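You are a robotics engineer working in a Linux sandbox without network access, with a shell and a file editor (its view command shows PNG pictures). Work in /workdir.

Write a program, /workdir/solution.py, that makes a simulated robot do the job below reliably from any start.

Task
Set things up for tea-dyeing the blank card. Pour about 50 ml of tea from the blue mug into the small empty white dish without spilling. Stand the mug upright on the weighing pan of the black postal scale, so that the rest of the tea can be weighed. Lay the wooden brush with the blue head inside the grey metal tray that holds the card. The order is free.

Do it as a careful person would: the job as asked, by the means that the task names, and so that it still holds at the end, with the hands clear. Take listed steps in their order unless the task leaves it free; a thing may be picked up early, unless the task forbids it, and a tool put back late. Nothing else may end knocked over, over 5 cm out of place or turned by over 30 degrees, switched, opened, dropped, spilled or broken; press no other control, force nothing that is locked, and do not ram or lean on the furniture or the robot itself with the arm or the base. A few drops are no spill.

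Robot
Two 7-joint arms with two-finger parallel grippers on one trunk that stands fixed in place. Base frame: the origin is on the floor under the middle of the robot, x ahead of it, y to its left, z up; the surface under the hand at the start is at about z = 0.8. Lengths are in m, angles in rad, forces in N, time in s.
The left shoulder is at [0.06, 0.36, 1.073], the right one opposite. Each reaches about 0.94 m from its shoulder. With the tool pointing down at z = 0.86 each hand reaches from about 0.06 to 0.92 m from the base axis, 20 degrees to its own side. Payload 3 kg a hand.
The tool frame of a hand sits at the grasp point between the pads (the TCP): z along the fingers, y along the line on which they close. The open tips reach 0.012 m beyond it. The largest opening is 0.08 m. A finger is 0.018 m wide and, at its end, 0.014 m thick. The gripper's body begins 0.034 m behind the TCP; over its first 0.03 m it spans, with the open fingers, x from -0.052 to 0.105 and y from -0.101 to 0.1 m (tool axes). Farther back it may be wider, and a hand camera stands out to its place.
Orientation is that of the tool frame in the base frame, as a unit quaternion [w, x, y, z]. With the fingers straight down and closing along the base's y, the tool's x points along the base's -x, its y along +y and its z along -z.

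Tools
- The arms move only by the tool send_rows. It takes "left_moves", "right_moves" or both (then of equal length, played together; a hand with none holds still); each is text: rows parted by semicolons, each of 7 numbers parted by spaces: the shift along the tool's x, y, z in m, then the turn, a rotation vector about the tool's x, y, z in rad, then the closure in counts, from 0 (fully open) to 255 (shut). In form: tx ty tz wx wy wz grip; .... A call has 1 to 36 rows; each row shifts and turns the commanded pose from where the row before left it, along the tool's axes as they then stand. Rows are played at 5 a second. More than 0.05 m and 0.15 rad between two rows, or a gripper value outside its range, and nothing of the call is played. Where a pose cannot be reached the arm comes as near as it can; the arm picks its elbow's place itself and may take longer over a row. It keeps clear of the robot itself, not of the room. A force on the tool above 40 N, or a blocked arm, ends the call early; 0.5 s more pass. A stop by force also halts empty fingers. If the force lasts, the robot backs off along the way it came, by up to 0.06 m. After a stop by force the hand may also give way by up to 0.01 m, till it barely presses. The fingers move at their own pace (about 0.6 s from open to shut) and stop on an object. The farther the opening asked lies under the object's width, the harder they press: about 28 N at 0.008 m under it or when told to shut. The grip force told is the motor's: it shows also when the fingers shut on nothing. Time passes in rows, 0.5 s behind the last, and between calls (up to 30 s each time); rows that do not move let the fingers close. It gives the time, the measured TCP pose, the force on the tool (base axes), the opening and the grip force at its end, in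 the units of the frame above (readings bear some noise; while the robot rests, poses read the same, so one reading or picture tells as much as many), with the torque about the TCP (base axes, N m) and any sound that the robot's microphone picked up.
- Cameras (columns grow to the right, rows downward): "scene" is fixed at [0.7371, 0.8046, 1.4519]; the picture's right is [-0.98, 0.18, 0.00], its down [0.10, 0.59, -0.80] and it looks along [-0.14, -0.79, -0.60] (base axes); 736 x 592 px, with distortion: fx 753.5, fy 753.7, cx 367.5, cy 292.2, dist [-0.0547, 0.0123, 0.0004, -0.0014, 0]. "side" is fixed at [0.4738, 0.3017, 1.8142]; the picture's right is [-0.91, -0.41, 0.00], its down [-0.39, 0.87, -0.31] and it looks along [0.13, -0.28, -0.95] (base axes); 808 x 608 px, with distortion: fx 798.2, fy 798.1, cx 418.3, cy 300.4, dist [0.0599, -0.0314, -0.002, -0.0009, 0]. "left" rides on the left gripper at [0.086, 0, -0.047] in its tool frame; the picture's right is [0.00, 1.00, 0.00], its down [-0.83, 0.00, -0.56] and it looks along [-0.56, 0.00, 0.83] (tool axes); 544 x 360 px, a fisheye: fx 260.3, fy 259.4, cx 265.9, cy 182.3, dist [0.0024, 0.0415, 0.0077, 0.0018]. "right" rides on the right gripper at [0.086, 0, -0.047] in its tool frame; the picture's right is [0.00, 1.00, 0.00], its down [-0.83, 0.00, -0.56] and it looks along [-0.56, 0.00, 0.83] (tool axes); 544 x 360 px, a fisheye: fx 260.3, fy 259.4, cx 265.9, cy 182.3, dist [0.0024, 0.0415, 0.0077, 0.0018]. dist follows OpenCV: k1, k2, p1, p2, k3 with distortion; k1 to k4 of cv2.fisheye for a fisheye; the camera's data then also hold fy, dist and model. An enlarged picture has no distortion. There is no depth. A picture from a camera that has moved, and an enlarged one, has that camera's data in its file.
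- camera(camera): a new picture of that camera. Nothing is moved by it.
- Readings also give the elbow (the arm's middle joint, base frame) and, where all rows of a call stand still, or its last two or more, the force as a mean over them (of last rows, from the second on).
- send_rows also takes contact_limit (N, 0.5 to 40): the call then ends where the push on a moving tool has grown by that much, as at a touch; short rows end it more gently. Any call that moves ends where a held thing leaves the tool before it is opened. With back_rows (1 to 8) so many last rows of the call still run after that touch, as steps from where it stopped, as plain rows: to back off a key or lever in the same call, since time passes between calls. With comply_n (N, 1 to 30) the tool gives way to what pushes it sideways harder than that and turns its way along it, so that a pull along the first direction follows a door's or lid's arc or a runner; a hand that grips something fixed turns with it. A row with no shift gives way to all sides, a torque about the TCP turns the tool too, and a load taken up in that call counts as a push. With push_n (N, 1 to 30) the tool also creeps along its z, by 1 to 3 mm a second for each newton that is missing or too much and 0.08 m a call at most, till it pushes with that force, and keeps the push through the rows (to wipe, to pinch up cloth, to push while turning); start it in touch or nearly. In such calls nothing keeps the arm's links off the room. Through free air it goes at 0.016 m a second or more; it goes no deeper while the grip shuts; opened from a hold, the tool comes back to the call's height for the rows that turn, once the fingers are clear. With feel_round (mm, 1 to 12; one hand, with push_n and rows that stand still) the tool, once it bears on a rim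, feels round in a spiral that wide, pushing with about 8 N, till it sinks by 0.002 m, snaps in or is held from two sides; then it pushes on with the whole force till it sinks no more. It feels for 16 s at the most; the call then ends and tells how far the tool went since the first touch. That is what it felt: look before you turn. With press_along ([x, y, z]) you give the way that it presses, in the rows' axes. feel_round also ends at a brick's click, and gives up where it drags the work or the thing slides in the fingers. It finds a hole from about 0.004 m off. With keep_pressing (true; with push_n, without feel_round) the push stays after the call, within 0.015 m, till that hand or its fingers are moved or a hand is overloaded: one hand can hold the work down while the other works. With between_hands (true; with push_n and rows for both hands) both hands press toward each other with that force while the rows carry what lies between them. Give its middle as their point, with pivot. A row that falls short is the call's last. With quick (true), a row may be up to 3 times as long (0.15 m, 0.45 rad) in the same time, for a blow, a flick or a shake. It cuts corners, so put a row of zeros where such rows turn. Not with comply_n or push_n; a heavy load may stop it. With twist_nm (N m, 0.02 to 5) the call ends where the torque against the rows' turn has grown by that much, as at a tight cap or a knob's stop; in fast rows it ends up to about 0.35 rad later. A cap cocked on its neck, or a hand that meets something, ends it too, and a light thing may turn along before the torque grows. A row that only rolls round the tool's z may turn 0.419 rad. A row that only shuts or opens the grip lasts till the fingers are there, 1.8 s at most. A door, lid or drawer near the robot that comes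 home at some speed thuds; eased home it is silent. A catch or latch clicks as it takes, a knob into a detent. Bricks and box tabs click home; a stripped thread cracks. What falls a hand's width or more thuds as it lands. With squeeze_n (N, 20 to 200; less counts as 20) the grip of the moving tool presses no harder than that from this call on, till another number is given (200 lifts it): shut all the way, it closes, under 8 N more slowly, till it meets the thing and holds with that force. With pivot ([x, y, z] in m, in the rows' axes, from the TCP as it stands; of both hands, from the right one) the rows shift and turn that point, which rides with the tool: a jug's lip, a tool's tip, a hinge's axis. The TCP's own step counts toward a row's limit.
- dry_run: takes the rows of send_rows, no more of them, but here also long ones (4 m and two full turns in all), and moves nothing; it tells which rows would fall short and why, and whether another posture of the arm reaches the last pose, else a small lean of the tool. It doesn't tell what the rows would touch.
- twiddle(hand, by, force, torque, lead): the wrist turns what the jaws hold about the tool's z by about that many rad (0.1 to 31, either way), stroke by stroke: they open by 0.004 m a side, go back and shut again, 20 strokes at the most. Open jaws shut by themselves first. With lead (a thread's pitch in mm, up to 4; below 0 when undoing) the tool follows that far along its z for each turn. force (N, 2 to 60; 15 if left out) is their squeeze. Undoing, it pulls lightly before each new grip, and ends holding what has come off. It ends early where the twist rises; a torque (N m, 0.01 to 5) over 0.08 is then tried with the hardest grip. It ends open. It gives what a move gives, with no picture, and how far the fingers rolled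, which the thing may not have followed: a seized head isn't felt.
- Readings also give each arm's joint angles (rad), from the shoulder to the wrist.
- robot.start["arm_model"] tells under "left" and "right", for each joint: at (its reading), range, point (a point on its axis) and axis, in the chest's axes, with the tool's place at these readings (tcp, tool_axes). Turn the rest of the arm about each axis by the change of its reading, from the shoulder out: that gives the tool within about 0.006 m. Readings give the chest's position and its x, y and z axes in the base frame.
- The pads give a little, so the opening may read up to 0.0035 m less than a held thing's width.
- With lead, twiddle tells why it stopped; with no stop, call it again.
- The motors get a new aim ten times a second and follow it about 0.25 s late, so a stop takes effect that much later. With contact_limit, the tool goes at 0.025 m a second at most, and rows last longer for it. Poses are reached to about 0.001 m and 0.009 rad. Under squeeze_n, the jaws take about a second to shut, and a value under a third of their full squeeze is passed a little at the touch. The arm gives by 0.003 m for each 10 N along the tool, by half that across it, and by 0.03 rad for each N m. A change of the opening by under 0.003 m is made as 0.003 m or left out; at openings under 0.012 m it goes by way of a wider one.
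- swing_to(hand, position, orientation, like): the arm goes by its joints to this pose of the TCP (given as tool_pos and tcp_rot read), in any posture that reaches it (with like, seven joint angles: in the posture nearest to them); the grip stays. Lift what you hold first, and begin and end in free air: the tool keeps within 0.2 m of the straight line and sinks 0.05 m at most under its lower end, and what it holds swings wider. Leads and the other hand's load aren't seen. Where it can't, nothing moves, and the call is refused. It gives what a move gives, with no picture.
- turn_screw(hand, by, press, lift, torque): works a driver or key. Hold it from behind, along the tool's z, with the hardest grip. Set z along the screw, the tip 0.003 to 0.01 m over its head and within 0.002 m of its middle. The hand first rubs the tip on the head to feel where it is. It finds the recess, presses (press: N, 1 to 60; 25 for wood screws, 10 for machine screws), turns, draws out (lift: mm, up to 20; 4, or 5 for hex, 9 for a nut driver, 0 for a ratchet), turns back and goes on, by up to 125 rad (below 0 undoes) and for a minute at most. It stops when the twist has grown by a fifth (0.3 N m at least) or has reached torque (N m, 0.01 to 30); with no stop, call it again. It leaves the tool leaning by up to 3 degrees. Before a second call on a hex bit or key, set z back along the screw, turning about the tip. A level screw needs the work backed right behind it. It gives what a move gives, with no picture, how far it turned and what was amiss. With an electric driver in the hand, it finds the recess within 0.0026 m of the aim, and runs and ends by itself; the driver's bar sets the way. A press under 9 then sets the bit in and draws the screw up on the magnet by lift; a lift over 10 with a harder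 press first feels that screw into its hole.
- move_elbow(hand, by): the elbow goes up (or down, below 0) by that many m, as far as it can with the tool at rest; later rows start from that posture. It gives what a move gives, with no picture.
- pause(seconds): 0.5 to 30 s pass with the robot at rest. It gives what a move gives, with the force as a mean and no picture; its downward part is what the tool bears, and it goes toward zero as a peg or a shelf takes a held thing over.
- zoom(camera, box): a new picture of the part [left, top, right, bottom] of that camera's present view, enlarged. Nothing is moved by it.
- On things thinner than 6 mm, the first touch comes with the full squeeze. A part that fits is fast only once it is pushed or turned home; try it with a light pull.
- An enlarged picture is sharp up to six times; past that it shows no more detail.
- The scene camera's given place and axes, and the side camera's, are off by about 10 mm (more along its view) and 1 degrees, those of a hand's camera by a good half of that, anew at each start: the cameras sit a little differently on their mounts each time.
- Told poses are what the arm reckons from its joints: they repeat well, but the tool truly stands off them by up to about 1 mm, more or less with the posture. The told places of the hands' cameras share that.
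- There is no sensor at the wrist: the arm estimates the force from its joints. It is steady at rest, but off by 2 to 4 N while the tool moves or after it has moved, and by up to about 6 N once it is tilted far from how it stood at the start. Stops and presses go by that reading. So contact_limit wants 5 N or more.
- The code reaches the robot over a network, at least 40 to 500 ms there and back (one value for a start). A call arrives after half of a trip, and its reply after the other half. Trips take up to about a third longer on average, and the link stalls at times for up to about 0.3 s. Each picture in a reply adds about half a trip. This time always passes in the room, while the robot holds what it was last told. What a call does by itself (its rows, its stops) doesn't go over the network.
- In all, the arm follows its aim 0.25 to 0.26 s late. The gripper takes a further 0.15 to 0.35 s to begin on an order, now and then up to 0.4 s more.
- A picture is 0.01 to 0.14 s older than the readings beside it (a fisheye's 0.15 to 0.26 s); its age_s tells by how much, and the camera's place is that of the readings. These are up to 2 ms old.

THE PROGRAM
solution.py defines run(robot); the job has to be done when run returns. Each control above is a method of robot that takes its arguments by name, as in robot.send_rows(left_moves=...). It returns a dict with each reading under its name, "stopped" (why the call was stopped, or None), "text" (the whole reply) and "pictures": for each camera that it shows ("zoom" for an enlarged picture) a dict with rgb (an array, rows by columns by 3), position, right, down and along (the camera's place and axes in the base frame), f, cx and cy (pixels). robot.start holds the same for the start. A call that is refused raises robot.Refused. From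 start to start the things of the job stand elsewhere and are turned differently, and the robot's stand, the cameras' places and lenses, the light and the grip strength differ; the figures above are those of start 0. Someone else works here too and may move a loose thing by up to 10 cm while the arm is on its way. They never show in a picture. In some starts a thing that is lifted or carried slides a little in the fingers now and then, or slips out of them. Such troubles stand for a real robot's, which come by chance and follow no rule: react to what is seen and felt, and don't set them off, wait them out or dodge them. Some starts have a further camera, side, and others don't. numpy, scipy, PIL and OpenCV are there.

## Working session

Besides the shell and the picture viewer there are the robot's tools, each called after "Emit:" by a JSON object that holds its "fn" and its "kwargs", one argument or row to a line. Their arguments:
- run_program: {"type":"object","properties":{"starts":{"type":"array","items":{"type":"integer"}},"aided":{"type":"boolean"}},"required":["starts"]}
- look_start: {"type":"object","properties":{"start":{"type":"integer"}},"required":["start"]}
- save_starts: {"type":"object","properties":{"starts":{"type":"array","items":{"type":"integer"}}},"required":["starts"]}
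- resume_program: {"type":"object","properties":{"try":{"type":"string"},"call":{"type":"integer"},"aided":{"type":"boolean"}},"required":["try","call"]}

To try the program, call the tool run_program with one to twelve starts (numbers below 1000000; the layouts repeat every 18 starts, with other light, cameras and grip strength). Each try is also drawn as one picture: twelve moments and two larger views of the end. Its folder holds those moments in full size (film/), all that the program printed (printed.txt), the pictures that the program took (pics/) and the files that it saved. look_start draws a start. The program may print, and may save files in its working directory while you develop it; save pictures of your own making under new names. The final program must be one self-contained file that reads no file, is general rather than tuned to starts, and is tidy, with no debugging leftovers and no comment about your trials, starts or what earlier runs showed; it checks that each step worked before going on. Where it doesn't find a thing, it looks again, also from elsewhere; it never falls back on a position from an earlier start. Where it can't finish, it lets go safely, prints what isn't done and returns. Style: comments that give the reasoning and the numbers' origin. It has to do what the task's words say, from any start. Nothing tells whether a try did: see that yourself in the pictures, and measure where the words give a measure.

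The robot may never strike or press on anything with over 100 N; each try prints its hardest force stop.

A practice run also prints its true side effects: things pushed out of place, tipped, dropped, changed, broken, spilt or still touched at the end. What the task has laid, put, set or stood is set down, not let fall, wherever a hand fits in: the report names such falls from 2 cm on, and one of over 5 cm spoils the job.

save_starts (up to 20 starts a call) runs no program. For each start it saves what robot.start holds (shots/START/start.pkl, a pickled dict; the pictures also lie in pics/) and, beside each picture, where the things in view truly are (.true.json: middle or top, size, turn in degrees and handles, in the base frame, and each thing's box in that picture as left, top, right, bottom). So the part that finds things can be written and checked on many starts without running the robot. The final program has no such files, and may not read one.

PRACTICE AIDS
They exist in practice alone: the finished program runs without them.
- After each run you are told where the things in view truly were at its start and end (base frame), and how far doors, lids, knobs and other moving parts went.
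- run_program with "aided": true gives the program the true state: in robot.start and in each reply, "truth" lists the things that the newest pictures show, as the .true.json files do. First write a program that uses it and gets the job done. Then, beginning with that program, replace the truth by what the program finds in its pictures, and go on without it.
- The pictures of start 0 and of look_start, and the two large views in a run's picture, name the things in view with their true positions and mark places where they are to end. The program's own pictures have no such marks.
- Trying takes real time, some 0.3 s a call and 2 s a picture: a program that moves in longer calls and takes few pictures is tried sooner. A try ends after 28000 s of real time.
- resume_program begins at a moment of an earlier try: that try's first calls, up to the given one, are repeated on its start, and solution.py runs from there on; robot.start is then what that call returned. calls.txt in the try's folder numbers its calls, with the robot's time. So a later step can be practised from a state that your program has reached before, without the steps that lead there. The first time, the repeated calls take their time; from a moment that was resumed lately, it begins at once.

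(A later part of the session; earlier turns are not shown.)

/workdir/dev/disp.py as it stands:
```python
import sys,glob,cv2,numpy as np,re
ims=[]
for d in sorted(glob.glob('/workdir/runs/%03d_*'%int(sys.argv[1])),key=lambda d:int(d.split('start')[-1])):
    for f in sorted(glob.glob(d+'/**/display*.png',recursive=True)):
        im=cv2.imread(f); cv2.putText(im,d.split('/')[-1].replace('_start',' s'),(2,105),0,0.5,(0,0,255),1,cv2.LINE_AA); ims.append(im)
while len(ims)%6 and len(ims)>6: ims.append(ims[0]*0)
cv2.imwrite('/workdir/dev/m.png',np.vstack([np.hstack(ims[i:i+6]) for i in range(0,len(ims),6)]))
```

View /workdir/dev/m.png

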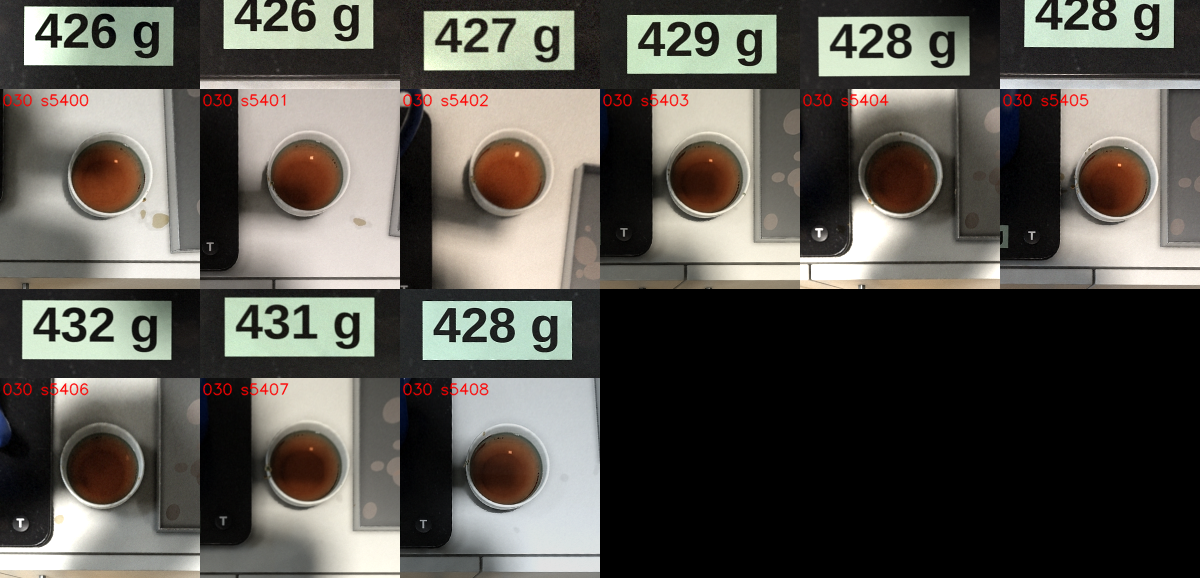

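```bash
cd /workdir/dev && for s in 5402 5407 5408; do echo "== $s"; grep -v "^mugfit\|^rim\|^level" ../runs/030_start$s/log.txt | sed -n '/again scale/,$p' | cut -c1-220; done
```

```text
== 5402
again scale (array([0.596, 0.17 , 0.818]), 0, 0.75)
again brush (array([ 0.8001, -0.2058,  0.808 ]), -74, 1.88)
slide right 0.2 [-0.046 -0.039  0.   ] [ 0.798 -0.172  0.821] yaw 0 pitch 0.1
stopped right 105.4 stopped in row 6 (right hand): the force on the tool changed by as much as was asked; the commanded pose now lies on the row's line, as far along as t [ 0.7983 -0.1721  0.8244] [0.6, 0.0, -0.3]
slid [-0.0454 -0.0389  0.0024] [1.7, 2.1, 2.7]
again brush (array([ 0.7599, -0.1617,  0.808 ]), -77, 1.87)
grasp right 0.88 [ 0.757 -0.147  0.812] yaw -77 pitch 0.0 0.042
shows wood 24 1.0
shows blue 24 0.92
stopped right 127.2 stopped in row 9 (right hand): the force on the tool changed by as much as was asked; the commanded pose now lies on the row's line, as far along as t [ 0.7562 -0.1474  0.8128] [1.4, -1.2, 0.3]
touch [-0.0003 -0.0004  0.0003] [1.4, -1.2, 0.3]
shut 0.0162
stopped right 134.4 stopped in row 8 (right hand): the held thing left the tool; the commanded pose is now the measured one [ 0.7015 -0.156   0.8401] [1.4, -1.9, -1.5]
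leg 134.4 0.13 [ 0.702 -0.156  0.84 ] 0.0
lay [ 0.7015 -0.156   0.8401] 0.0 [1.4, -1.9, -1.5]
again brush (array([ 0.7284, -0.1663,  0.808 ]), -59, 1.86)
grasp right 0.65 [ 0.721 -0.153  0.812] yaw -59 pitch 0.0 0.042
shows wood 24 1.0
shows blue 24 0.96
stopped right 155.4 stopped in row 9 (right hand): the force on the tool changed by as much as was asked; the commanded pose now lies on the row's line, as far along as t [ 0.7214 -0.1536  0.8129] [0.1, -1.3, 0.8]
touch [ 0.0007 -0.0002  0.0004] [0.1, -1.3, 0.8]
shut 0.0165
leg 163.2 0.15 [ 0.652 -0.168  0.84 ] 0.0165
leg 166.3 0.15 [ 0.591 -0.185  0.84 ] 0.0165
leg 169.4 0.15 [ 0.534 -0.199  0.84 ] 0.0165
there [0.006 0.01  0.   ] 0.81 [0.006 0.01  0.   ] 0.81
stopped right 174.7 stopped in row 18 (right hand): the force on the tool changed by as much as was asked; the commanded pose now lies on the row's line, as far along as  [ 0.534  -0.1989  0.8162] [0.7, -1.5, 2.9]
lay [ 0.534  -0.1989  0.8162] 0.0165 [0.7, -1.5, 2.9]
again tray (array([ 0.54 , -0.188,  0.814]), 83, 0.86)
laid [ 0.5412 -0.1921  0.808 ] 58 0.0183
wall 0.878 scale (0.596 0.168 0) tray (0.542 -0.186 83) dish None mug (0.618 0.167 -64) brush (0.541 -0.193 58) ['purple(0.812 -0.403 0)', 'green(0.537 -0.402 0)', 'red(0.594 0.375 0)', 'tin(0.824 0.244 0)']
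== 5407
again scale (array([0.582, 0.27 , 0.818]), 0, 0.75)
again brush (array([ 0.7887, -0.12  ,  0.808 ]), 118, 1.86)
grasp right 1.23 [ 0.777 -0.098  0.814] yaw -52 pitch 0.2 0.045
shows wood 19 1.0
shows blue 24 1.0
stopped right 86.3 stopped in row 9 (right hand): the force on the tool changed by as much as was asked; the commanded pose now lies on the row's line, as far along as t [ 0.7774 -0.0976  0.8129] [0.0, -0.1, 0.6]
touch [ 0.0004  0.0003 -0.0011] [0.0, -0.1, 0.6]
shut 0.0226
stopped right 92.4 stopped in row 8 (right hand): the held thing left the tool; the commanded pose is now the measured one [ 0.7091 -0.0901  0.8405] [0.9, 0.6, 0.3]
leg 92.4 0.155 [ 0.709 -0.09   0.84 ] 0.0
lay [ 0.7091 -0.0901  0.8405] 0.0 [0.9, 0.6, 0.3]
again brush (array([ 0.7574, -0.1076,  0.808 ]), 141, 1.81)
grasp right 0.69 [ 0.754 -0.105  0.812] yaw -39 pitch 0.0 0.042
shows wood 24 1.0
shows blue 21 1.0
stopped right 108.4 stopped in row 8 (right hand): the force on the tool changed by as much as was asked; the commanded pose now lies on the row's line, as far along as t [ 0.7535 -0.1041  0.8113] [-0.9, 0.5, 2.8]
touch [-0.      0.0004 -0.0012] [-0.9, 0.5, 2.8]
shut 0.0188
leg 114.1 0.102 [ 0.668 -0.076  0.839] 0.0188
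leg 116.4 0.102 [ 0.582 -0.047  0.84 ] 0.0188
there [0.   0.01 0.  ] 0.79 [0.   0.01 0.  ] 0.79
stopped right 121.4 stopped in row 21 (right hand): the force on the tool changed by as much as was asked; the commanded pose now lies on the row's line, as far along as  [ 0.5823 -0.0461  0.8144] [-0.2, -1.2, 0.8]
lay [ 0.5823 -0.0461  0.8144] 0.0188 [-0.2, -1.2, 0.8]
again tray (array([ 0.582, -0.054,  0.814]), -91, 0.85)
laid [ 0.5827 -0.0481  0.808 ] 117 0.0147
wall 0.880 scale (0.584 0.268 1) tray (0.584 -0.052 -90) dish None mug (0.606 0.266 140) brush (0.584 -0.049 117) ['purple(0.798 -0.309 0)', 'green(0.537 -0.300 0)', 'red(0.588 0.475 0)', 'tin(0.714 0.642 0)']
== 5408
again scale (array([0.56 , 0.268, 0.818]), 0, 0.72)
again brush (array([ 0.6049, -0.2552,  0.808 ]), 179, 1.88)
grasp right 0.42 [ 0.645 -0.256  0.812] yaw -1 pitch 0.0 0.042
shows wood 24 1.0
shows blue 2 1.0
stopped right 139.6 stopped in row 8 (right hand): the force on the tool changed by as much as was asked; the commanded pose now lies on the row's line, as far along as t [ 0.6451 -0.2557  0.8124] [1.2, 1.0, 2.8]
touch [ 0.0002  0.0004 -0.0001] [1.2, 1.0, 2.8]
shut 0.0159
leg 145.8 0.111 [ 0.68  -0.165  0.839] 0.0159
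leg 148.1 0.111 [ 0.713 -0.074  0.84 ] 0.0159
there [-0.004 -0.006  0.   ] 0.65 [-0.004 -0.006  0.   ] 0.65
stopped right 153.0 stopped in row 20 (right hand): the force on the tool changed by as much as was asked; the commanded pose now lies on the row's line, as far along as  [ 0.7132 -0.0737  0.8158] [0.5, -0.6, 1.1]
lay [ 0.7132 -0.0737  0.8158] 0.0159 [0.5, -0.6, 1.1]
again tray (array([ 0.672, -0.072,  0.814]), 4, 0.82)
laid [ 0.6774 -0.0567  0.808 ] 157 0.0122
wall 0.880 scale (0.560 0.268 0) tray (0.670 -0.064 4) dish None mug (0.577 0.265 -44) brush (0.678 -0.059 158) ['purple(0.778 -0.303 0)', 'green(0.541 -0.347 0)', 'red(0.599 0.426 0)', 'tin(0.722 0.586 0)']
```

```bash
cd /workdir/dev && grep -v "^mugfit\|^rim\|^level" ../runs/030_start5408/log.txt | sed -n '1,/again scale/p' | cut -c1-200
```

```text
dish [0.532 0.13  0.83 ] 0.66 0.42 1.0
wall 0.880 scale (0.558 0.268 0) tray (0.676 -0.058 2) dish (0.532 0.130 0) mug (0.742 0.229 -20) brush (0.606 -0.254 179) ['purple(0.778 -0.303 0)', 'green(0.541 -0.347 0)', 'red(0.599 0.427 0)', 'ti
dish [0.524 0.129 0.83 ] 0.73 0.37 1.0
dish [0.533 0.132 0.83 ] 0.49 0.41 0.46
pinch left 0.37 [0.742 0.19  0.879] [ 0.1  0.  -1. ]
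again mug (array([0.7423, 0.2267, 0.895 ]), -24, 0.82)
volume 180.1 poured 0.0
pinch left 0.1 [0.74  0.19  0.879] [ 0.1  0.  -1. ]
pinched 0.0049
  held 26.0 [-36.6   2.5 -15.2] [-1.8  1.5] 0.0046
leg 28.7 0.117 [0.686 0.09  0.895] 0.0046
  held 28.7 [-36.9   2.7  -0. ] [1.5 0.3] 0.0046
leg 30.4 0.0 [0.686 0.09  0.906] 0.0046
stopped left 33.0 stopped in row 10 (left hand): the force on the tool changed by as much as was asked; the commanded pose now lies on the row's line, as far along as t [0.6857 0.0893 0.8959] [-1.6, 0
set [0.6939 0.1254 0.8959] [-1.6, 0.1, -1.7] 0.0046
again mug (array([0.6949, 0.1252, 0.895 ]), -32, 0.98)
volume 179.2 poured 0.0
pinch left 0.1 [0.694 0.086 0.879] [ 0.1  0.  -1. ]
pinched 0.0061
  held 46.9 [-36.9   2.8 -15.2] [-2.1  1.7] 0.0061
stopped left 49.3 stopped in row 8 (left hand): the held thing left the tool; the commanded pose is now the measured one [0.6173 0.016  0.9075] [0.5, -1.3, -0.2]
leg 49.3 0.129 [0.617 0.016 0.908] 0.0
set [0.6268 0.0518 0.9228] [0.5, -1.3, -0.2] 0.0
again mug (array([0.6606, 0.0668, 0.895 ]), -52, 1.0)
volume 178.3 poured 0.0
pinch left 0.2 [0.65  0.03  0.879] [ 0.1  -0.03 -1.  ]
pinched 0.0061
  held 63.4 [-36.9   2.6 -15.4] [-2.2  1.9] 0.0061
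leg 66.2 0.096 [ 0.565 -0.012  0.909] 0.0052
  held 66.2 [-37.1   1.5  -0.9] [ 1.6 -2.3] 0.0052
leg 68.9 0.093 [0.649 0.031 0.918] 0.0052
stopped left 73.2 stopped in row 19 (left hand): the force on the tool changed by as much as was asked; the commanded pose now lies on the row's line, as far along as t [0.6495 0.0304 0.8952] [0.2, -1
set [0.6605 0.0658 0.8961] [0.2, -1.1, -2.2] 0.0052
again mug (array([0.6624, 0.0665, 0.895 ]), -36, 0.96)
volume 179.2 poured 0.0
pinch left 0.1 [0.661 0.027 0.879] [ 0.1  0.  -1. ]
pinched 0.0061
  held 87.6 [-36.8   2.8 -15.9] [-2.2  1.6] 0.0061
leg 90.5 0.105 [ 0.571 -0.014  0.906] 0.0061
  held 90.5 [-37.1   2.5 -15.8] [-0.   0.2] 0.0061
leg 93.1 0.105 [0.473 0.015 0.921] 0.0061
  held 93.1 [-37.2   2.7 -15.8] [ 0.1 -0.1] 0.0061
dish [0.531 0.126 0.83 ] 0.77 0.42 0.62
  held 97.8 [-37.2   2.4 -10.8] [-38.4  -2.8] 0.0058
pour 97.8 [42.4 60.8  1.5]
  held 106.4 [-36.6   2.8 -10.8] [-0.1  0. ] 0.0058
leg 110.1 0.121 [0.52  0.123 0.927] 0.0058
  held 110.1 [-37.    2.1 -11.3] [ 0.2 -0.2] 0.0058
leg 112.8 0.121 [0.568 0.232 0.915] 0.0058
  held 112.8 [-37.2   2.4 -10.7] [-0.3  0.1] 0.0058
there [0.    0.002 0.   ] 0.82 [0.    0.002 0.   ] 0.82
stopped left 116.1 stopped in row 11 (left hand): the force on the tool changed by as much as was asked; the commanded pose now lies on the row's line, as far along as t [0.5686 0.2309 0.902 ] [-0.8, 
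set [0.5777 0.2671 0.9126] [-0.8, -0.4, -2.7] 0.0058
again mug (array([0.5776, 0.2672, 0.913 ]), -44, 0.98)
volume 126.5 poured 52.6
again scale (array([0.56 , 0.268, 0.818]), 0, 0.72)
```

Emit:
{"fn": "run_program", "kwargs": {
  "starts": [5409,5410,5411,5412,5413,5414,5415,5416,5417]
}}

```text
start 5409: the program ran to its end; ended at 125 s after 86 calls; force stops 0; side effects: none; picture: runs/031_start5409/film.png
truly, at the start (base frame, m): mug middle [0.799, 0.152, 0.847], turned 73.0 degrees; dye dish middle [0.58, 0.144, 0.815], turned -90.0 degrees; postal scale pan top [0.628, 0.284, 0.818], turned -90.0 degrees; paste brush middle [0.769, -0.072, 0.806], turned 78.0 degrees; dyeing tray top [0.621, -0.175, 0.802], turned 88.0 degrees; spray bottle trigger middle [0.83, -0.255, 0.98], turned to -0.0 degrees (shut 0.0, open 20.0); dyeing tray middle [0.621, -0.175, 0.807], turned 88.0 degrees; blank dyeing card middle [0.621, -0.175, 0.802], turned 91.0 degrees; spray bottle middle [0.83, -0.286, 0.912], turned -90.0 degrees; sponge middle [0.59, -0.35, 0.816]; postal scale tare button middle [0.524, 0.229, 0.819], slid to -0.0 (shut 0.0, open 0.002); postal scale middle [0.61, 0.284, 0.809], turned -90.0 degrees; wax pellet middle [0.629, 0.401, 0.805], turned -39.0 degrees; bee seal die middle [0.55, 0.51, 0.844], turned -90.0 degrees; wax pellet middle [0.651, 0.404, 0.805], turned 29.0 degrees; wax pellet middle [0.631, 0.423, 0.805], turned -56.0 degrees
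truly, at the end (base frame, m): mug middle [0.614, 0.295, 0.865], turned 143.0 degrees; dye dish middle [0.58, 0.144, 0.815], turned -90.0 degrees; postal scale pan top [0.628, 0.284, 0.818], turned -90.0 degrees; paste brush middle [0.621, -0.172, 0.808], turned 64.0 degrees; dyeing tray top [0.621, -0.175, 0.802], turned 88.0 degrees; bee seal die middle [0.55, 0.51, 0.844], turned -90.0 degrees; sponge middle [0.59, -0.35, 0.816]; postal scale tare button middle [0.524, 0.229, 0.819], slid to -0.0 (shut 0.0, open 0.002); stone tile middle [0.56, 0.62, 0.804], turned -90.0 degrees; wax pellet middle [0.631, 0.423, 0.805], turned -56.0 degrees; wax pellet middle [0.633, 0.442, 0.805], turned -73.0 degrees; wax pellet middle [0.629, 0.401, 0.805], turned -39.0 degrees; wax pellet middle [0.634, 0.457, 0.805], turned -90.0 degrees; wax pellet middle [0.647, 0.454, 0.805], turned -22.0 degrees; wax pellet middle [0.647, 0.439, 0.805], turned -5.0 degrees; wax pellet middle [0.649, 0.424, 0.805], turned 12.0 degrees
truly, parts that move: spray bottle trigger turns from 0 (shut) to 20 (open) degrees: -0 at the start, -0 to -0 on the way, -0 at the end; postal scale tare button slides from 0 (shut) to 2 (open) mm: -0 at the start, -0 to -0 on the way, -0 at the end; right supply cupboard door turns from 0 (shut) to 108 (open) degrees: 0 at the start, 0 to 0 on the way, 0 at the end

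start 5410: the program ran to its end; ended at 143 s after 90 calls; force stops 0; side effects: none; picture: runs/031_start5410/film.png
truly, at the start (base frame, m): mug middle [0.707, 0.192, 0.847], turned 79.0 degrees; dye dish middle [0.48, 0.121, 0.815], turned -90.0 degrees; postal scale pan top [0.528, 0.261, 0.818], turned -90.0 degrees; paste brush middle [0.715, -0.083, 0.806], turned 108.0 degrees; dyeing tray top [0.529, -0.166, 0.802], turned -94.0 degrees; spray bottle trigger middle [0.73, -0.278, 0.98], turned to -0.0 degrees (shut 0.0, open 20.0); spray bottle middle [0.73, -0.309, 0.912], turned -90.0 degrees; wax warmer plug middle [0.828, 0.46, 0.93], turned -90.0 degrees; dyeing tray middle [0.529, -0.166, 0.807], turned -94.0 degrees; blank dyeing card middle [0.529, -0.166, 0.802], turned -91.0 degrees; postal scale middle [0.51, 0.261, 0.809], turned -90.0 degrees; wax pellet middle [0.569, 0.406, 0.805], turned 97.0 degrees; paste tin middle [0.74, 0.341, 0.811], turned -90.0 degrees; wax pellet middle [0.551, 0.404, 0.805], turned 29.0 degrees; wax pellet middle [0.571, 0.422, 0.805], turned 80.0 degrees; wax pellet middle [0.529, 0.401, 0.805], turned -39.0 degrees
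truly, at the end (base frame, m): mug middle [0.511, 0.271, 0.865], turned 141.0 degrees; dye dish middle [0.48, 0.121, 0.815], turned -90.0 degrees; postal scale pan top [0.528, 0.261, 0.818], turned -90.0 degrees; paste brush middle [0.526, -0.17, 0.808], turned -119.0 degrees; dyeing tray top [0.529, -0.166, 0.802], turned -94.0 degrees; bee seal die middle [0.45, 0.51, 0.844], turned -90.0 degrees; sponge middle [0.49, -0.35, 0.816]; wax pellet middle [0.533, 0.442, 0.805], turned -73.0 degrees; wax pellet middle [0.531, 0.423, 0.805], turned -56.0 degrees; wax pellet middle [0.534, 0.457, 0.805], turned -90.0 degrees; wax pellet middle [0.529, 0.401, 0.805], turned -39.0 degrees; wax pellet middle [0.547, 0.454, 0.805], turned -22.0 degrees; wax pellet middle [0.547, 0.439, 0.805], turned -5.0 degrees; wax pellet middle [0.549, 0.424, 0.805], turned 12.0 degrees; wax pellet tray middle [0.55, 0.43, 0.806], turned -90.0 degrees; wax pellet middle [0.551, 0.404, 0.805], turned 29.0 degrees
truly, parts that move: spray bottle trigger turns from 0 (shut) to 20 (open) degrees: -0 at the start, -0 to -0 on the way, -0 at the end; postal scale tare button slides from 0 (shut) to 2 (open) mm: -0 at the start, -0 to -0 on the way, -0 at the end; right supply cupboard door turns from 0 (shut) to 108 (open) degrees: 0 at the start, 0 to 0 on the way, 0 at the end

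start 5411: the program ran to its end; ended at 145 s after 94 calls; force stops 0; side effects: none; picture: runs/031_start5411/film.png
truly, at the start (base frame, m): mug middle [0.805, 0.082, 0.847], turned 136.0 degrees; dye dish middle [0.58, 0.046, 0.815], turned -90.0 degrees; postal scale pan top [0.628, 0.186, 0.818], turned -90.0 degrees; paste brush middle [0.865, -0.154, 0.806], turned 117.0 degrees; dyeing tray top [0.646, -0.133, 0.802], turned -168.0 degrees; spray bottle trigger middle [0.83, -0.353, 0.98], turned to -0.0 degrees (shut 0.0, open 20.0); postal scale middle [0.61, 0.186, 0.809], turned -90.0 degrees; dyeing tray middle [0.646, -0.133, 0.807], turned -168.0 degrees; blank dyeing card middle [0.646, -0.133, 0.802], turned -165.0 degrees; postal scale tare button middle [0.524, 0.131, 0.819], slid to -0.0 (shut 0.0, open 0.002); sponge middle [0.59, -0.35, 0.816]; spray bottle middle [0.83, -0.384, 0.912], turned -90.0 degrees; masking tape middle [0.829, -0.279, 1.472], turned -98.0 degrees; wax pellet middle [0.629, 0.401, 0.805], turned -39.0 degrees; wax pellet middle [0.651, 0.404, 0.805], turned 29.0 degrees; wax pellet middle [0.669, 0.406, 0.805], turned 97.0 degrees
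truly, at the end (base frame, m): mug middle [0.615, 0.196, 0.865], turned 136.0 degrees; dye dish middle [0.58, 0.046, 0.815], turned -90.0 degrees; postal scale pan top [0.628, 0.186, 0.818], turned -90.0 degrees; paste brush middle [0.645, -0.134, 0.808], turned 168.0 degrees; dyeing tray top [0.646, -0.133, 0.802], turned -168.0 degrees; bee seal die middle [0.55, 0.51, 0.844], turned -90.0 degrees; sponge middle [0.59, -0.35, 0.816]; stone tile middle [0.56, 0.62, 0.804], turned -90.0 degrees; wax pellet middle [0.631, 0.423, 0.805], turned -56.0 degrees; wax pellet middle [0.633, 0.442, 0.805], turned -73.0 degrees; wax pellet middle [0.634, 0.457, 0.805], turned -90.0 degrees; wax pellet middle [0.647, 0.454, 0.805], turned -22.0 degrees; wax pellet middle [0.647, 0.439, 0.805], turned -5.0 degrees; wax pellet middle [0.649, 0.424, 0.805], turned 12.0 degrees; wax pellet tray middle [0.65, 0.43, 0.806], turned -90.0 degrees; wax pellet middle [0.651, 0.404, 0.805], turned 29.0 degrees
truly, parts that move: spray bottle trigger turns from 0 (shut) to 20 (open) degrees: -0 at the start, -0 to -0 on the way, -0 at the end; postal scale tare button slides from 0 (shut) to 2 (open) mm: -0 at the start, -0 to -0 on the way, -0 at the end; right supply cupboard door turns from 0 (shut) to 108 (open) degrees: 0 at the start, 0 to 0 on the way, 0 at the end

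start 5412: the program ran to its end; ended at 158 s after 85 calls; force stops 0; side effects: none; picture: runs/031_start5412/film.png
truly, at the start (base frame, m): mug middle [0.725, 0.124, 0.847], turned -92.0 degrees; dye dish middle [0.53, 0.116, 0.815], turned -90.0 degrees; postal scale pan top [0.578, 0.256, 0.818], turned -90.0 degrees; paste brush middle [0.746, -0.088, 0.806], turned -94.0 degrees; dyeing tray top [0.566, -0.136, 0.802], turned 72.0 degrees; spray bottle trigger middle [0.78, -0.284, 0.98], turned to -0.0 degrees (shut 0.0, open 20.0); postal scale tare button middle [0.474, 0.201, 0.819], slid to -0.0 (shut 0.0, open 0.002); postal scale middle [0.56, 0.256, 0.809], turned -90.0 degrees; spray bottle middle [0.78, -0.315, 0.912], turned -90.0 degrees; sponge middle [0.54, -0.35, 0.816]; dyeing tray middle [0.566, -0.136, 0.807], turned 72.0 degrees; blank dyeing card middle [0.566, -0.136, 0.802], turned 75.0 degrees; wax pellet middle [0.579, 0.401, 0.805], turned -39.0 degrees; wax pellet middle [0.601, 0.404, 0.805], turned 29.0 degrees; wax pellet middle [0.581, 0.423, 0.805], turned -56.0 degrees; wax pellet middle [0.619, 0.406, 0.805], turned 97.0 degrees
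truly, at the end (base frame, m): mug middle [0.562, 0.248, 0.865], turned -159.0 degrees; dye dish middle [0.53, 0.116, 0.815], turned -90.0 degrees; postal scale pan top [0.578, 0.256, 0.818], turned -90.0 degrees; paste brush middle [0.566, -0.137, 0.808], turned -133.0 degrees; dyeing tray top [0.566, -0.136, 0.802], turned 72.0 degrees; bee seal die middle [0.5, 0.51, 0.844], turned -90.0 degrees; sponge middle [0.54, -0.35, 0.816]; wax pellet middle [0.581, 0.423, 0.805], turned -56.0 degrees; wax pellet middle [0.583, 0.442, 0.805], turned -73.0 degrees; wax pellet middle [0.584, 0.457, 0.805], turned -90.0 degrees; wax pellet middle [0.579, 0.401, 0.805], turned -39.0 degrees; stone tile middle [0.51, 0.62, 0.804], turned -90.0 degrees; wax pellet middle [0.597, 0.454, 0.805], turned -22.0 degrees; wax pellet middle [0.597, 0.439, 0.805], turned -5.0 degrees; wax pellet middle [0.599, 0.424, 0.805], turned 12.0 degrees; wax pellet tray middle [0.6, 0.43, 0.806], turned -90.0 degrees
truly, parts that move: spray bottle trigger turns from 0 (shut) to 20 (open) degrees: -0 at the start, -0 to -0 on the way, -0 at the end; postal scale tare button slides from 0 (shut) to 2 (open) mm: -0 at the start, -0 to -0 on the way, -0 at the end; right supply cupboard door turns from 0 (shut) to 108 (open) degrees: 0 at the start, 0 to 0 on the way, 0 at the end

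start 5413: the program ran to its end; ended at 142 s after 89 calls; force stops 0; side effects: none; picture: runs/031_start5413/film.png
truly, at the start (base frame, m): mug middle [0.788, 0.239, 0.847], turned 73.0 degrees; dye dish middle [0.53, 0.197, 0.815], turned -90.0 degrees; postal scale pan top [0.578, 0.337, 0.818], turned -90.0 degrees; paste brush middle [0.649, -0.293, 0.806], turned -97.0 degrees; dyeing tray top [0.56, 0.017, 0.802], turned -90.0 degrees; postal scale tare button middle [0.474, 0.282, 0.819], slid to -0.0 (shut 0.0, open 0.002); postal scale middle [0.56, 0.337, 0.809], turned -90.0 degrees; spray bottle trigger middle [0.78, -0.202, 0.98], turned to -0.0 degrees (shut 0.0, open 20.0); sponge middle [0.54, -0.3, 0.816]; wax pellet middle [0.579, 0.451, 0.805], turned -39.0 degrees; wax pellet middle [0.601, 0.454, 0.805], turned 29.0 degrees; wax pellet middle [0.582, 0.473, 0.805], turned -56.0 degrees; wax pellet middle [0.619, 0.456, 0.805], turned 97.0 degrees; wax pellet middle [0.599, 0.474, 0.805], turned 12.0 degrees; dyeing tray middle [0.56, 0.017, 0.807], turned -90.0 degrees; blank dyeing card middle [0.56, 0.017, 0.802], turned -87.0 degrees
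truly, at the end (base frame, m): mug middle [0.56, 0.341, 0.865], turned 150.0 degrees; dye dish middle [0.53, 0.197, 0.815], turned -90.0 degrees; postal scale pan top [0.578, 0.337, 0.818], turned -90.0 degrees; paste brush middle [0.55, 0.024, 0.808], turned 115.0 degrees; dyeing tray top [0.56, 0.017, 0.802], turned -90.0 degrees; bee seal die middle [0.5, 0.56, 0.844], turned -90.0 degrees; sponge middle [0.54, -0.3, 0.816]; postal scale tare button middle [0.474, 0.282, 0.819], slid to -0.0 (shut 0.0, open 0.002); wax pellet middle [0.582, 0.473, 0.805], turned -56.0 degrees; postal scale middle [0.56, 0.337, 0.809], turned -90.0 degrees; wax pellet middle [0.597, 0.504, 0.805], turned -22.0 degrees; wax pellet tray middle [0.6, 0.48, 0.806], turned -90.0 degrees; wax pellet middle [0.619, 0.456, 0.805], turned 97.0 degrees; wax pellet middle [0.621, 0.472, 0.805], turned 80.0 degrees; wax pellet middle [0.622, 0.486, 0.805], turned 63.0 degrees; wax pellet middle [0.622, 0.505, 0.805], turned 46.0 degrees
truly, parts that move: postal scale tare button slides from 0 (shut) to 2 (open) mm: -0 at the start, -0 to -0 on the way, -0 at the end; spray bottle trigger turns from 0 (shut) to 20 (open) degrees: -0 at the start, -0 to -0 on the way, -0 at the end; right supply cupboard door turns from 0 (shut) to 108 (open) degrees: 0 at the start, 0 to 0 on the way, 0 at the end

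start 5414: the program ran to its end; ended at 120 s after 86 calls; force stops 0; side effects: none; picture: runs/031_start5414/film.png
truly, at the start (base frame, m): mug middle [0.803, 0.103, 0.847], turned 110.0 degrees; dye dish middle [0.53, 0.031, 0.815], turned -90.0 degrees; postal scale pan top [0.578, 0.171, 0.818], turned -90.0 degrees; paste brush middle [0.745, -0.084, 0.806], turned 111.0 degrees; dyeing tray top [0.56, -0.149, 0.802], turned -90.0 degrees; postal scale middle [0.56, 0.171, 0.809], turned -90.0 degrees; postal scale tare button middle [0.474, 0.116, 0.819], slid to -0.0 (shut 0.0, open 0.002); wax pellet middle [0.579, 0.401, 0.805], turned -39.0 degrees; wax pellet middle [0.601, 0.404, 0.805], turned 29.0 degrees; wax pellet middle [0.619, 0.406, 0.805], turned 97.0 degrees; paste tin middle [0.79, 0.251, 0.811], turned -90.0 degrees; dyeing tray middle [0.56, -0.149, 0.807], turned -90.0 degrees; blank dyeing card middle [0.56, -0.149, 0.802], turned -87.0 degrees; wax pellet middle [0.621, 0.422, 0.805], turned 80.0 degrees; wax pellet middle [0.581, 0.423, 0.805], turned -56.0 degrees; wax pellet middle [0.599, 0.424, 0.805], turned 12.0 degrees
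truly, at the end (base frame, m): mug middle [0.567, 0.183, 0.865], turned 133.0 degrees; dye dish middle [0.53, 0.031, 0.815], turned -90.0 degrees; postal scale pan top [0.578, 0.171, 0.818], turned -90.0 degrees; paste brush middle [0.56, -0.145, 0.808], turned 116.0 degrees; dyeing tray top [0.56, -0.149, 0.802], turned -90.0 degrees; bee seal die middle [0.5, 0.51, 0.844], turned -90.0 degrees; sponge middle [0.54, -0.35, 0.816]; wax pellet middle [0.581, 0.423, 0.805], turned -56.0 degrees; wax pellet middle [0.583, 0.442, 0.805], turned -73.0 degrees; wax pellet middle [0.584, 0.457, 0.805], turned -90.0 degrees; wax pellet middle [0.579, 0.401, 0.805], turned -39.0 degrees; stone tile middle [0.51, 0.62, 0.804], turned -90.0 degrees; wax pellet middle [0.597, 0.454, 0.805], turned -22.0 degrees; wax pellet middle [0.597, 0.439, 0.805], turned -5.0 degrees; wax pellet middle [0.599, 0.424, 0.805], turned 12.0 degrees; wax pellet tray middle [0.6, 0.43, 0.806], turned -90.0 degrees
truly, parts that move: postal scale tare button slides from 0 (shut) to 2 (open) mm: -0 at the start, -0 to -0 on the way, -0 at the end; spray bottle trigger turns from 0 (shut) to 20 (open) degrees: -0 at the start, -0 to -0 on the way, -0 at the end; right supply cupboard door turns from 0 (shut) to 108 (open) degrees: 0 at the start, 0 to 0 on the way, 0 at the end

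start 5415: the program ran to its end; ended at 152 s after 85 calls; force stops 0; side effects: none; picture: runs/031_start5415/film.png
truly, at the start (base frame, m): mug middle [0.763, 0.085, 0.847], turned 168.0 degrees; dye dish middle [0.526, 0.08, 0.815], turned -90.0 degrees; postal scale pan top [0.574, 0.22, 0.818], turned -90.0 degrees; paste brush middle [0.706, -0.119, 0.806], turned 58.0 degrees; dyeing tray top [0.502, -0.14, 0.802], turned -101.0 degrees; postal scale tare button middle [0.47, 0.165, 0.819], slid to -0.0 (shut 0.0, open 0.002); postal scale middle [0.556, 0.22, 0.809], turned -90.0 degrees; spray bottle trigger middle [0.776, -0.319, 0.98], turned to -0.0 degrees (shut 0.0, open 20.0); wax pellet middle [0.529, 0.401, 0.805], turned -39.0 degrees; wax pellet middle [0.551, 0.404, 0.805], turned 29.0 degrees; wax pellet middle [0.569, 0.406, 0.805], turned 97.0 degrees; wax pellet middle [0.531, 0.423, 0.805], turned -56.0 degrees; wax pellet middle [0.549, 0.424, 0.805], turned 12.0 degrees; wax pellet middle [0.571, 0.422, 0.805], turned 80.0 degrees; wax pellet tray middle [0.55, 0.43, 0.806], turned -90.0 degrees; wax pellet middle [0.547, 0.439, 0.805], turned -5.0 degrees
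truly, at the end (base frame, m): mug middle [0.553, 0.223, 0.865], turned 164.0 degrees; dye dish middle [0.526, 0.08, 0.815], turned -90.0 degrees; postal scale pan top [0.574, 0.22, 0.818], turned -90.0 degrees; paste brush middle [0.502, -0.139, 0.808], turned 54.0 degrees; dyeing tray top [0.502, -0.14, 0.802], turned -101.0 degrees; bee seal die middle [0.45, 0.51, 0.844], turned -90.0 degrees; sponge middle [0.49, -0.35, 0.816]; wax pellet middle [0.533, 0.442, 0.805], turned -73.0 degrees; wax pellet middle [0.531, 0.423, 0.805], turned -56.0 degrees; wax pellet middle [0.534, 0.457, 0.805], turned -90.0 degrees; wax pellet middle [0.529, 0.401, 0.805], turned -39.0 degrees; wax pellet middle [0.547, 0.454, 0.805], turned -22.0 degrees; wax pellet middle [0.547, 0.439, 0.805], turned -5.0 degrees; wax pellet middle [0.549, 0.424, 0.805], turned 12.0 degrees; wax pellet tray middle [0.55, 0.43, 0.806], turned -90.0 degrees; wax pellet middle [0.551, 0.404, 0.805], turned 29.0 degrees
truly, parts that move: postal scale tare button slides from 0 (shut) to 2 (open) mm: -0 at the start, -0 to -0 on the way, -0 at the end; spray bottle trigger turns from 0 (shut) to 20 (open) degrees: -0 at the start, -0 to -0 on the way, -0 at the end; right supply cupboard door turns from 0 (shut) to 108 (open) degrees: 0 at the start, 0 to 0 on the way, 0 at the end

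start 5416: the program ran to its end; ended at 139 s after 86 calls; force stops 0; side effects: none; picture: runs/031_start5416/film.png
truly, at the start (base frame, m): mug middle [0.86, 0.109, 0.847], turned -168.0 degrees; dye dish middle [0.58, 0.124, 0.815], turned -90.0 degrees; postal scale pan top [0.628, 0.264, 0.818], turned -90.0 degrees; paste brush middle [0.815, -0.101, 0.806], turned -143.0 degrees; dyeing tray top [0.61, -0.056, 0.802], turned -90.0 degrees; spray bottle trigger middle [0.83, -0.276, 0.98], turned to -0.0 degrees (shut 0.0, open 20.0); postal scale tare button middle [0.524, 0.209, 0.819], slid to -0.0 (shut 0.0, open 0.002); postal scale middle [0.61, 0.264, 0.809], turned -90.0 degrees; wax pellet middle [0.629, 0.401, 0.805], turned -39.0 degrees; bee seal die middle [0.55, 0.51, 0.844], turned -90.0 degrees; wax pellet middle [0.651, 0.404, 0.805], turned 29.0 degrees; wax pellet middle [0.631, 0.423, 0.805], turned -56.0 degrees; spray bottle middle [0.83, -0.307, 0.912], turned -90.0 degrees; wax pellet middle [0.649, 0.424, 0.805], turned 12.0 degrees; wax pellet middle [0.669, 0.406, 0.805], turned 97.0 degrees; wax pellet middle [0.633, 0.442, 0.805], turned -73.0 degrees
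truly, at the end (base frame, m): mug middle [0.611, 0.261, 0.865], turned -168.0 degrees; dye dish middle [0.58, 0.124, 0.815], turned -90.0 degrees; postal scale pan top [0.628, 0.264, 0.818], turned -90.0 degrees; paste brush middle [0.608, -0.054, 0.808], turned 114.0 degrees; dyeing tray top [0.61, -0.056, 0.802], turned -90.0 degrees; bee seal die middle [0.55, 0.51, 0.844], turned -90.0 degrees; sponge middle [0.59, -0.35, 0.816]; stone tile middle [0.56, 0.62, 0.804], turned -90.0 degrees; wax pellet middle [0.631, 0.423, 0.805], turned -56.0 degrees; wax pellet middle [0.633, 0.442, 0.805], turned -73.0 degrees; wax pellet middle [0.629, 0.401, 0.805], turned -39.0 degrees; postal scale tare button middle [0.524, 0.209, 0.819], slid to -0.0 (shut 0.0, open 0.002); wax pellet middle [0.647, 0.439, 0.805], turned -5.0 degrees; wax pellet middle [0.649, 0.424, 0.805], turned 12.0 degrees; wax pellet tray middle [0.65, 0.43, 0.806], turned -90.0 degrees; wax pellet middle [0.651, 0.404, 0.805], turned 29.0 degrees
truly, parts that move: spray bottle trigger turns from 0 (shut) to 20 (open) degrees: -0 at the start, -0 to -0 on the way, -0 at the end; postal scale tare button slides from 0 (shut) to 2 (open) mm: -0 at the start, -0 to -0 on the way, -0 at the end; right supply cupboard door turns from 0 (shut) to 108 (open) degrees: 0 at the start, 0 to 0 on the way, 0 at the end

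start 5417: the program ran to its end; ended at 131 s after 83 calls; force stops 0; side effects: none; picture: runs/031_start5417/film.png
truly, at the start (base frame, m): mug middle [0.805, -0.059, 0.847], turned 88.0 degrees; dye dish middle [0.53, 0.03, 0.815], turned -90.0 degrees; postal scale pan top [0.578, 0.17, 0.818], turned -90.0 degrees; paste brush middle [0.767, -0.207, 0.806], turned -27.0 degrees; dyeing tray top [0.56, -0.15, 0.802], turned -90.0 degrees; spray bottle trigger middle [0.78, -0.37, 0.98], turned to -0.0 degrees (shut 0.0, open 20.0); postal scale middle [0.56, 0.17, 0.809], turned -90.0 degrees; spray bottle middle [0.78, -0.401, 0.912], turned -90.0 degrees; paste tin middle [0.79, 0.25, 0.811], turned -90.0 degrees; sponge middle [0.54, -0.35, 0.816]; postal scale tare button middle [0.474, 0.115, 0.819], slid to -0.0 (shut 0.0, open 0.002); wax pellet middle [0.601, 0.404, 0.805], turned 29.0 degrees; wax pellet middle [0.619, 0.406, 0.805], turned 97.0 degrees; wax pellet middle [0.579, 0.401, 0.805], turned -39.0 degrees; wax pellet middle [0.621, 0.422, 0.805], turned 80.0 degrees; wax pellet middle [0.599, 0.424, 0.805], turned 12.0 degrees
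truly, at the end (base frame, m): mug middle [0.579, 0.185, 0.865], turned 86.0 degrees; dye dish middle [0.53, 0.03, 0.815], turned -90.0 degrees; postal scale pan top [0.578, 0.17, 0.818], turned -90.0 degrees; paste brush middle [0.555, -0.153, 0.808], turned 64.0 degrees; dyeing tray top [0.56, -0.15, 0.802], turned -90.0 degrees; bee seal die middle [0.5, 0.51, 0.844], turned -90.0 degrees; sponge middle [0.54, -0.35, 0.816]; stone tile middle [0.51, 0.62, 0.804], turned -90.0 degrees; wax pellet tray middle [0.6, 0.43, 0.806], turned -90.0 degrees; dyeing tray middle [0.56, -0.15, 0.807], turned -90.0 degrees; blank dyeing card middle [0.56, -0.15, 0.802], turned -87.0 degrees; wax warmer switch middle [0.639, 0.56, 0.822], turned to 8.0 degrees (shut 8.0, open -8.0); spray bottle trigger middle [0.78, -0.37, 0.98], turned to -0.0 degrees (shut 0.0, open 20.0); melting spoon middle [0.7, 0.618, 0.852], turned -90.0 degrees
truly, parts that move: spray bottle trigger turns from 0 (shut) to 20 (open) degrees: -0 at the start, -0 to -0 on the way, -0 at the end; postal scale tare button slides from 0 (shut) to 2 (open) mm: -0 at the start, -0 to -0 on the way, -0 at the end; wax warmer switch turns from 8 (shut) to -8 (open) degrees: 8 at the start, 8 to 8 on the way, 8 at the end; right supply cupboard door turns from 0 (shut) to 108 (open) degrees: 0 at the start, 0 to 0 on the way, 0 at the end; left supply cupboard door turns from 0 (shut) to 108 (open) degrees: 0 at the start, 0 to 0 on the way, 0 at the end
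```

```bash
cd /workdir/dev && python3 sm.py 31 && python3 disp.py 31
```

```text
5409 d.71/1.0 S d.65/1.0 d.82/0.88 am v184.7/0.0 Pl z-15 ... d.44/0.2 d.85/1.0 POUR .. t0.88 x am v138.5/46.2 as ab w24:1.0 b24:0.96 x Gr(0.85)16 .. t0.75 x at laid0.0172 S-d
5410 d.62/1.0 S d.81/0.63 d.1/0.91 am v182.0/0.0 d.69/1.0 Pl z-15 ... z-13 d.47/0.08 d.0/0.0 d.87/0.39 POUR . z-10 . t0.83 x am v130.2/51.7 as ab w24:1.0 b24:1.0 x Gr(0.76)234 .... t0.77 x at laid0.0189 S-d
5411 d.71/1.0 S d.66/1.0 d.7/1.0 am v180.1/0.0 Pl z-16 .. d.41/0.23 d.83/1.0 POUR . z-12 . t0.84 x am v130.2/49.9 as ab SLIDE x ab w24:1.0 b24:1.0 x Gr(0.68)231 .. t0.84 x at laid0.0156 S-d
5412 d.61/1.0 S d.63/1.0 d.81/0.94 am v183.8/0.0 Pl z-13 ... d.72/0.63 POUR .. t0.8 x am v135.8/48.0 as ab w24:1.0 b14:1.0 x Gr(0.87)16 .. t0.69 x at laid0.0107 S-d
5413 d.85/1.0 S d.57/0.52 d.28/0.22 am v178.3/0.0 d.79/1.0 Pl z-15 ... d.44/0.11 d.83/0.44 POUR .. t0.76 x am v124.7/53.6 as ab w24:1.0 b24:1.0 x Gr(1.3)231 .... t0.93 x at laid0.0138 S-d
5414 d.72/1.0 S d.73/1.0 d.72/1.0 am v182.0/0.0 Pl z-15 ... d.44/0.18 d.77/1.0 POUR .. t0.89 x am v134.9/47.1 as ab w24:1.0 b13:1.0 x Gr(0.68)157 .. t0.8 x at laid0.0114 S-d
5415 d.7/1.0 S d.8/0.68 d.71/1.0 am v181.0/0.0 Pl z-16 ... d.8/0.48 POUR .. t0.83 x am v131.2/49.9 as ab w24:1.0 b24:0.99 x Gr(0.62)161 .. t0.67 x at laid0.0148 S-d
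5416 d.7/1.0 S d.55/1.0 d.8/0.73 am v180.1/0.0 Pl z-15 ... d.74/0.68 POUR .. t0.8 x am v133.0/47.1 as ab w24:1.0 b22:1.0 x Gr(0.71)194 ... t0.84 x at laid0.019 S-d
5417 d.66/1.0 S d.69/1.0 d.79/1.0 am v179.2/0.0 Pr z-16 ... d.66/0.68 POUR . t0.85 x am v126.5/52.6 as ab w24:1.0 b24:1.0 x Gr(0.61)163 ... t0.8 x at laid0.0207 S-d
```

View /workdir/dev/m.png

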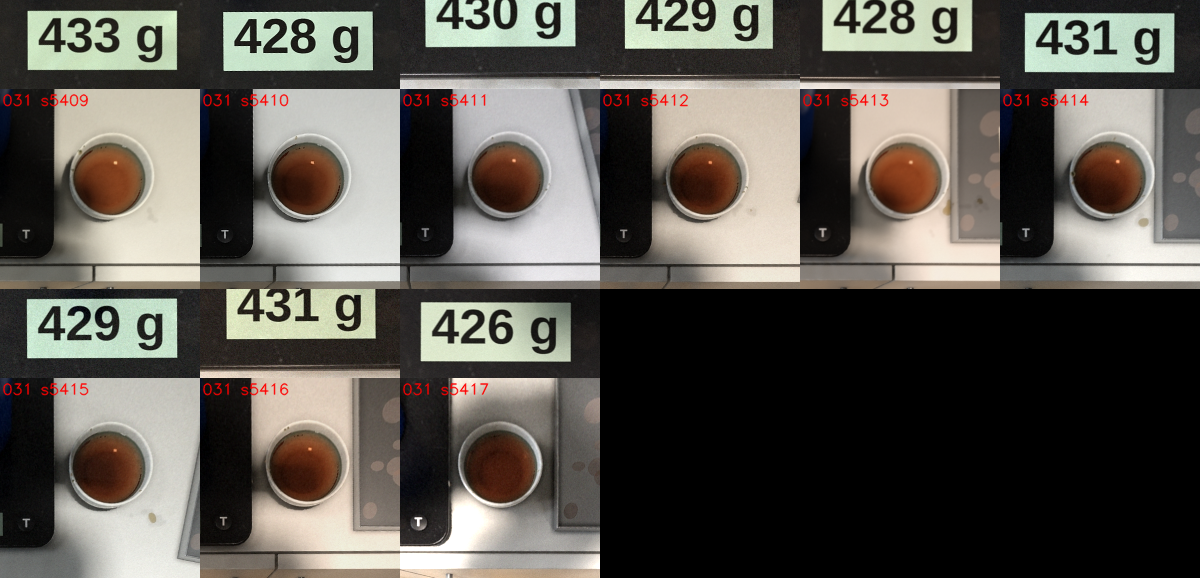

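```bash
cd /workdir/dev; cat lib.py fake.py t11.py; sed -n 1,30p t5.py
```

```text
import glob, json, os, re, sys, pickle
for _f in sorted(glob.glob('/workdir/dev/src/[a-z]_*.py')): exec(open(_f).read())
np.set_printoptions(precision=4, suppress=True, linewidth=200)
def pic(f):
    f=f[:-4] if f.endswith('.png') else f
    p=json.load(open(f+'.json')); p['rgb']=cv2.imread(f+'.png')[...,::-1].copy()
    return p
def rundir(n): return glob.glob('/workdir/runs/%03d_*'%n)[0]
def pics(n): return sorted(glob.glob(rundir(n)+'/pics/*.png'))
def mount(n,h): return measure_mount(pic(rundir(n)+'/pics/000_'+h))[0]
def draw(view,outlines,gain=1.0,scale=1):
    im=np.clip(view.rgb*gain,0,255).astype(np.uint8)[...,::-1].copy()
    im=cv2.resize(im,None,fx=scale,fy=scale,interpolation=cv2.INTER_CUBIC)
    for pts,c in zip(outlines,[(0,0,255),(0,255,0),(0,255,255),(255,0,255)]):
        for u in (view.pixels(pts)+0.5)*scale-0.5: cv2.circle(im,tuple(np.rint(u*16).astype(int)),12,c,-1,cv2.LINE_AA,4)
    return im
def rec(f):
    v,a=pickle.load(open(f,'rb')); view=View.__new__(View); view.__dict__.update(v); view.rgb=np.asarray(view.picture['rgb'],np.float32)
    def th(d):
        t=Thing.__new__(Thing); t.__dict__.update(d); return t
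    return view,[th(x[1]) if isinstance(x,tuple) and len(x)==2 and isinstance(x[0],str) else x for x in a]
def recs(n,name=''): return sorted(glob.glob(rundir(n)+'/**/rec*%s.pkl'%name,recursive=True))
import builtins; P=builtins.print
from lib import *
import common, t5
class Fake:
    Refused=RuntimeError
    def __init__(self,start): self.start=start
def make_room(i):
    T=t5.truth(i); start=common.load(i)[0]
    Arm.view_of=lambda self,p: None
    room=Room(Fake(start)); room.make_way=lambda arm: None
    for a in room.arms: a.can_play=lambda poses: True
    c=lambda n: np.array(T[n]['centre'])
    T.setdefault('spray bottle',{'centre':{15:(0.776,-0.35,0.9),16:(0.83,-0.307,0.9)}.get(i)})
    room.wall=c('sponge')[0]+0.34
    room.scale=Thing((*c('postal scale')[:2],0.818),0.0,SCALE_SIZE)
    room.tray=Thing((*c('dyeing tray')[:2],0.814),np.radians(T['dyeing tray']['yaw']),TRAY_SIZE) if 'centre' in T['dyeing tray'] else None
    room.dish=Thing((*c('dye dish')[:2],0.83),radius=DISH_RADIUS)
    room.mug=Thing(room.scale.place+[0.018,0,0.095],radius=MUG_RADIUS)
    b=T['paste brush']; room.brush=Thing((*b['centre'][:2],0.808),np.radians(b['yaw']),(BRUSH_LENGTH,BRUSH_WIDTH))
    room.bystanders={'purple':[Thing((*c('spray bottle')[:2],0.8),radius=0.055,top=1.03)],'green':[Thing((*c('sponge')[:2],0.8),radius=0.058,top=0.833)]}
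    if 'paste tin' in T: room.bystanders['tin']=[Thing((*c('paste tin')[:2],0.822),radius=TIN_RADIUS)]
    return room,T
def moved(room,rng):
    b=room.brush
    for _ in range(200):
        a=rng.uniform(0,2*np.pi); t=Thing(b.place+rng.uniform(0.05,0.10)*heading(a),b.yaw+rng.normal()*0.05,b.size)
        pts=placed(t.pose(),BRUSH); pts[:,2]=0.801
        if room.clearance(pts,b)>-0.002: return t
    return b
from fake import *
from multiprocessing import Pool
import time
def one(i):
    room,T=make_room(i); rng=np.random.default_rng(i); b0=room.brush; out=[]
    for a in room.arms: a.pose=tool_pose((0.6,0.2*a.side,1.05),0,0)
    for k in range(13):
        room.brush=b0
        if k: room.brush=moved(room,rng)
        job=BrushJob(room)
        try:
            r=job.plan_grasp()
            n=0
            while r is None and n<3:
                shift,arm,touch=job.plan_slide(); n+=1
                low=placed(touch,HAND)[:,2].min()-0.8
                out.append('[s%.0f,%.0f p%.1f y%.0f low%.0f]'%(*(shift[:2]*1000),np.arccos(-touch[2,2]),np.degrees(tool_yaw(touch)),low*1000))
                room.brush=Thing(room.brush.place+shift,room.brush.yaw,room.brush.size); r=job.plan_grasp()
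            if r is None: raise Trouble()
            if not n: continue
            arm,g,o,held=r
            skew=np.degrees(wrap(bearing((g@held)[:3,0])-room.brush.yaw))
            out.append('%d/%d'%(round(abs(skew)),round(10*np.arccos(min(1,-g[2,2])))))
        except Trouble: out.append('X(%.0f)'%(1000*(room.wall-room.brush.place[0])))
    return '%2d wall-x %.3f yaw %4.0f: '%(i,room.wall-b0.place[0],np.degrees(b0.yaw))+' '.join(out)
t=time.time()
with Pool(8) as p:
    for l in p.map(one,range(18)): P(l)
P(time.time()-t)
from common import *
import numpy as np
def truth(i):
    T={}
    for k in (i%18,i%18+18,i%18+36):
        for n,t in load(k)[1].items(): T.setdefault(n,t)
    return T
if __name__=='__main__':
  names=set()
  for i in range(18):
    T=truth(i); names|=set(T)
    def f(n):
        if n not in T: return n[:5]+' -'
        t=T[n]; return '%s %.3f %6.3f %4.0f'%(n.split()[-1][:5],*t['centre'][:2],t.get('yaw',0))
    print('%2d'%i,*[f(n) for n in ('mug','dye dish','postal scale','dyeing tray','paste brush','spray bottle','sponge')],sep='|')
  print(names)
```

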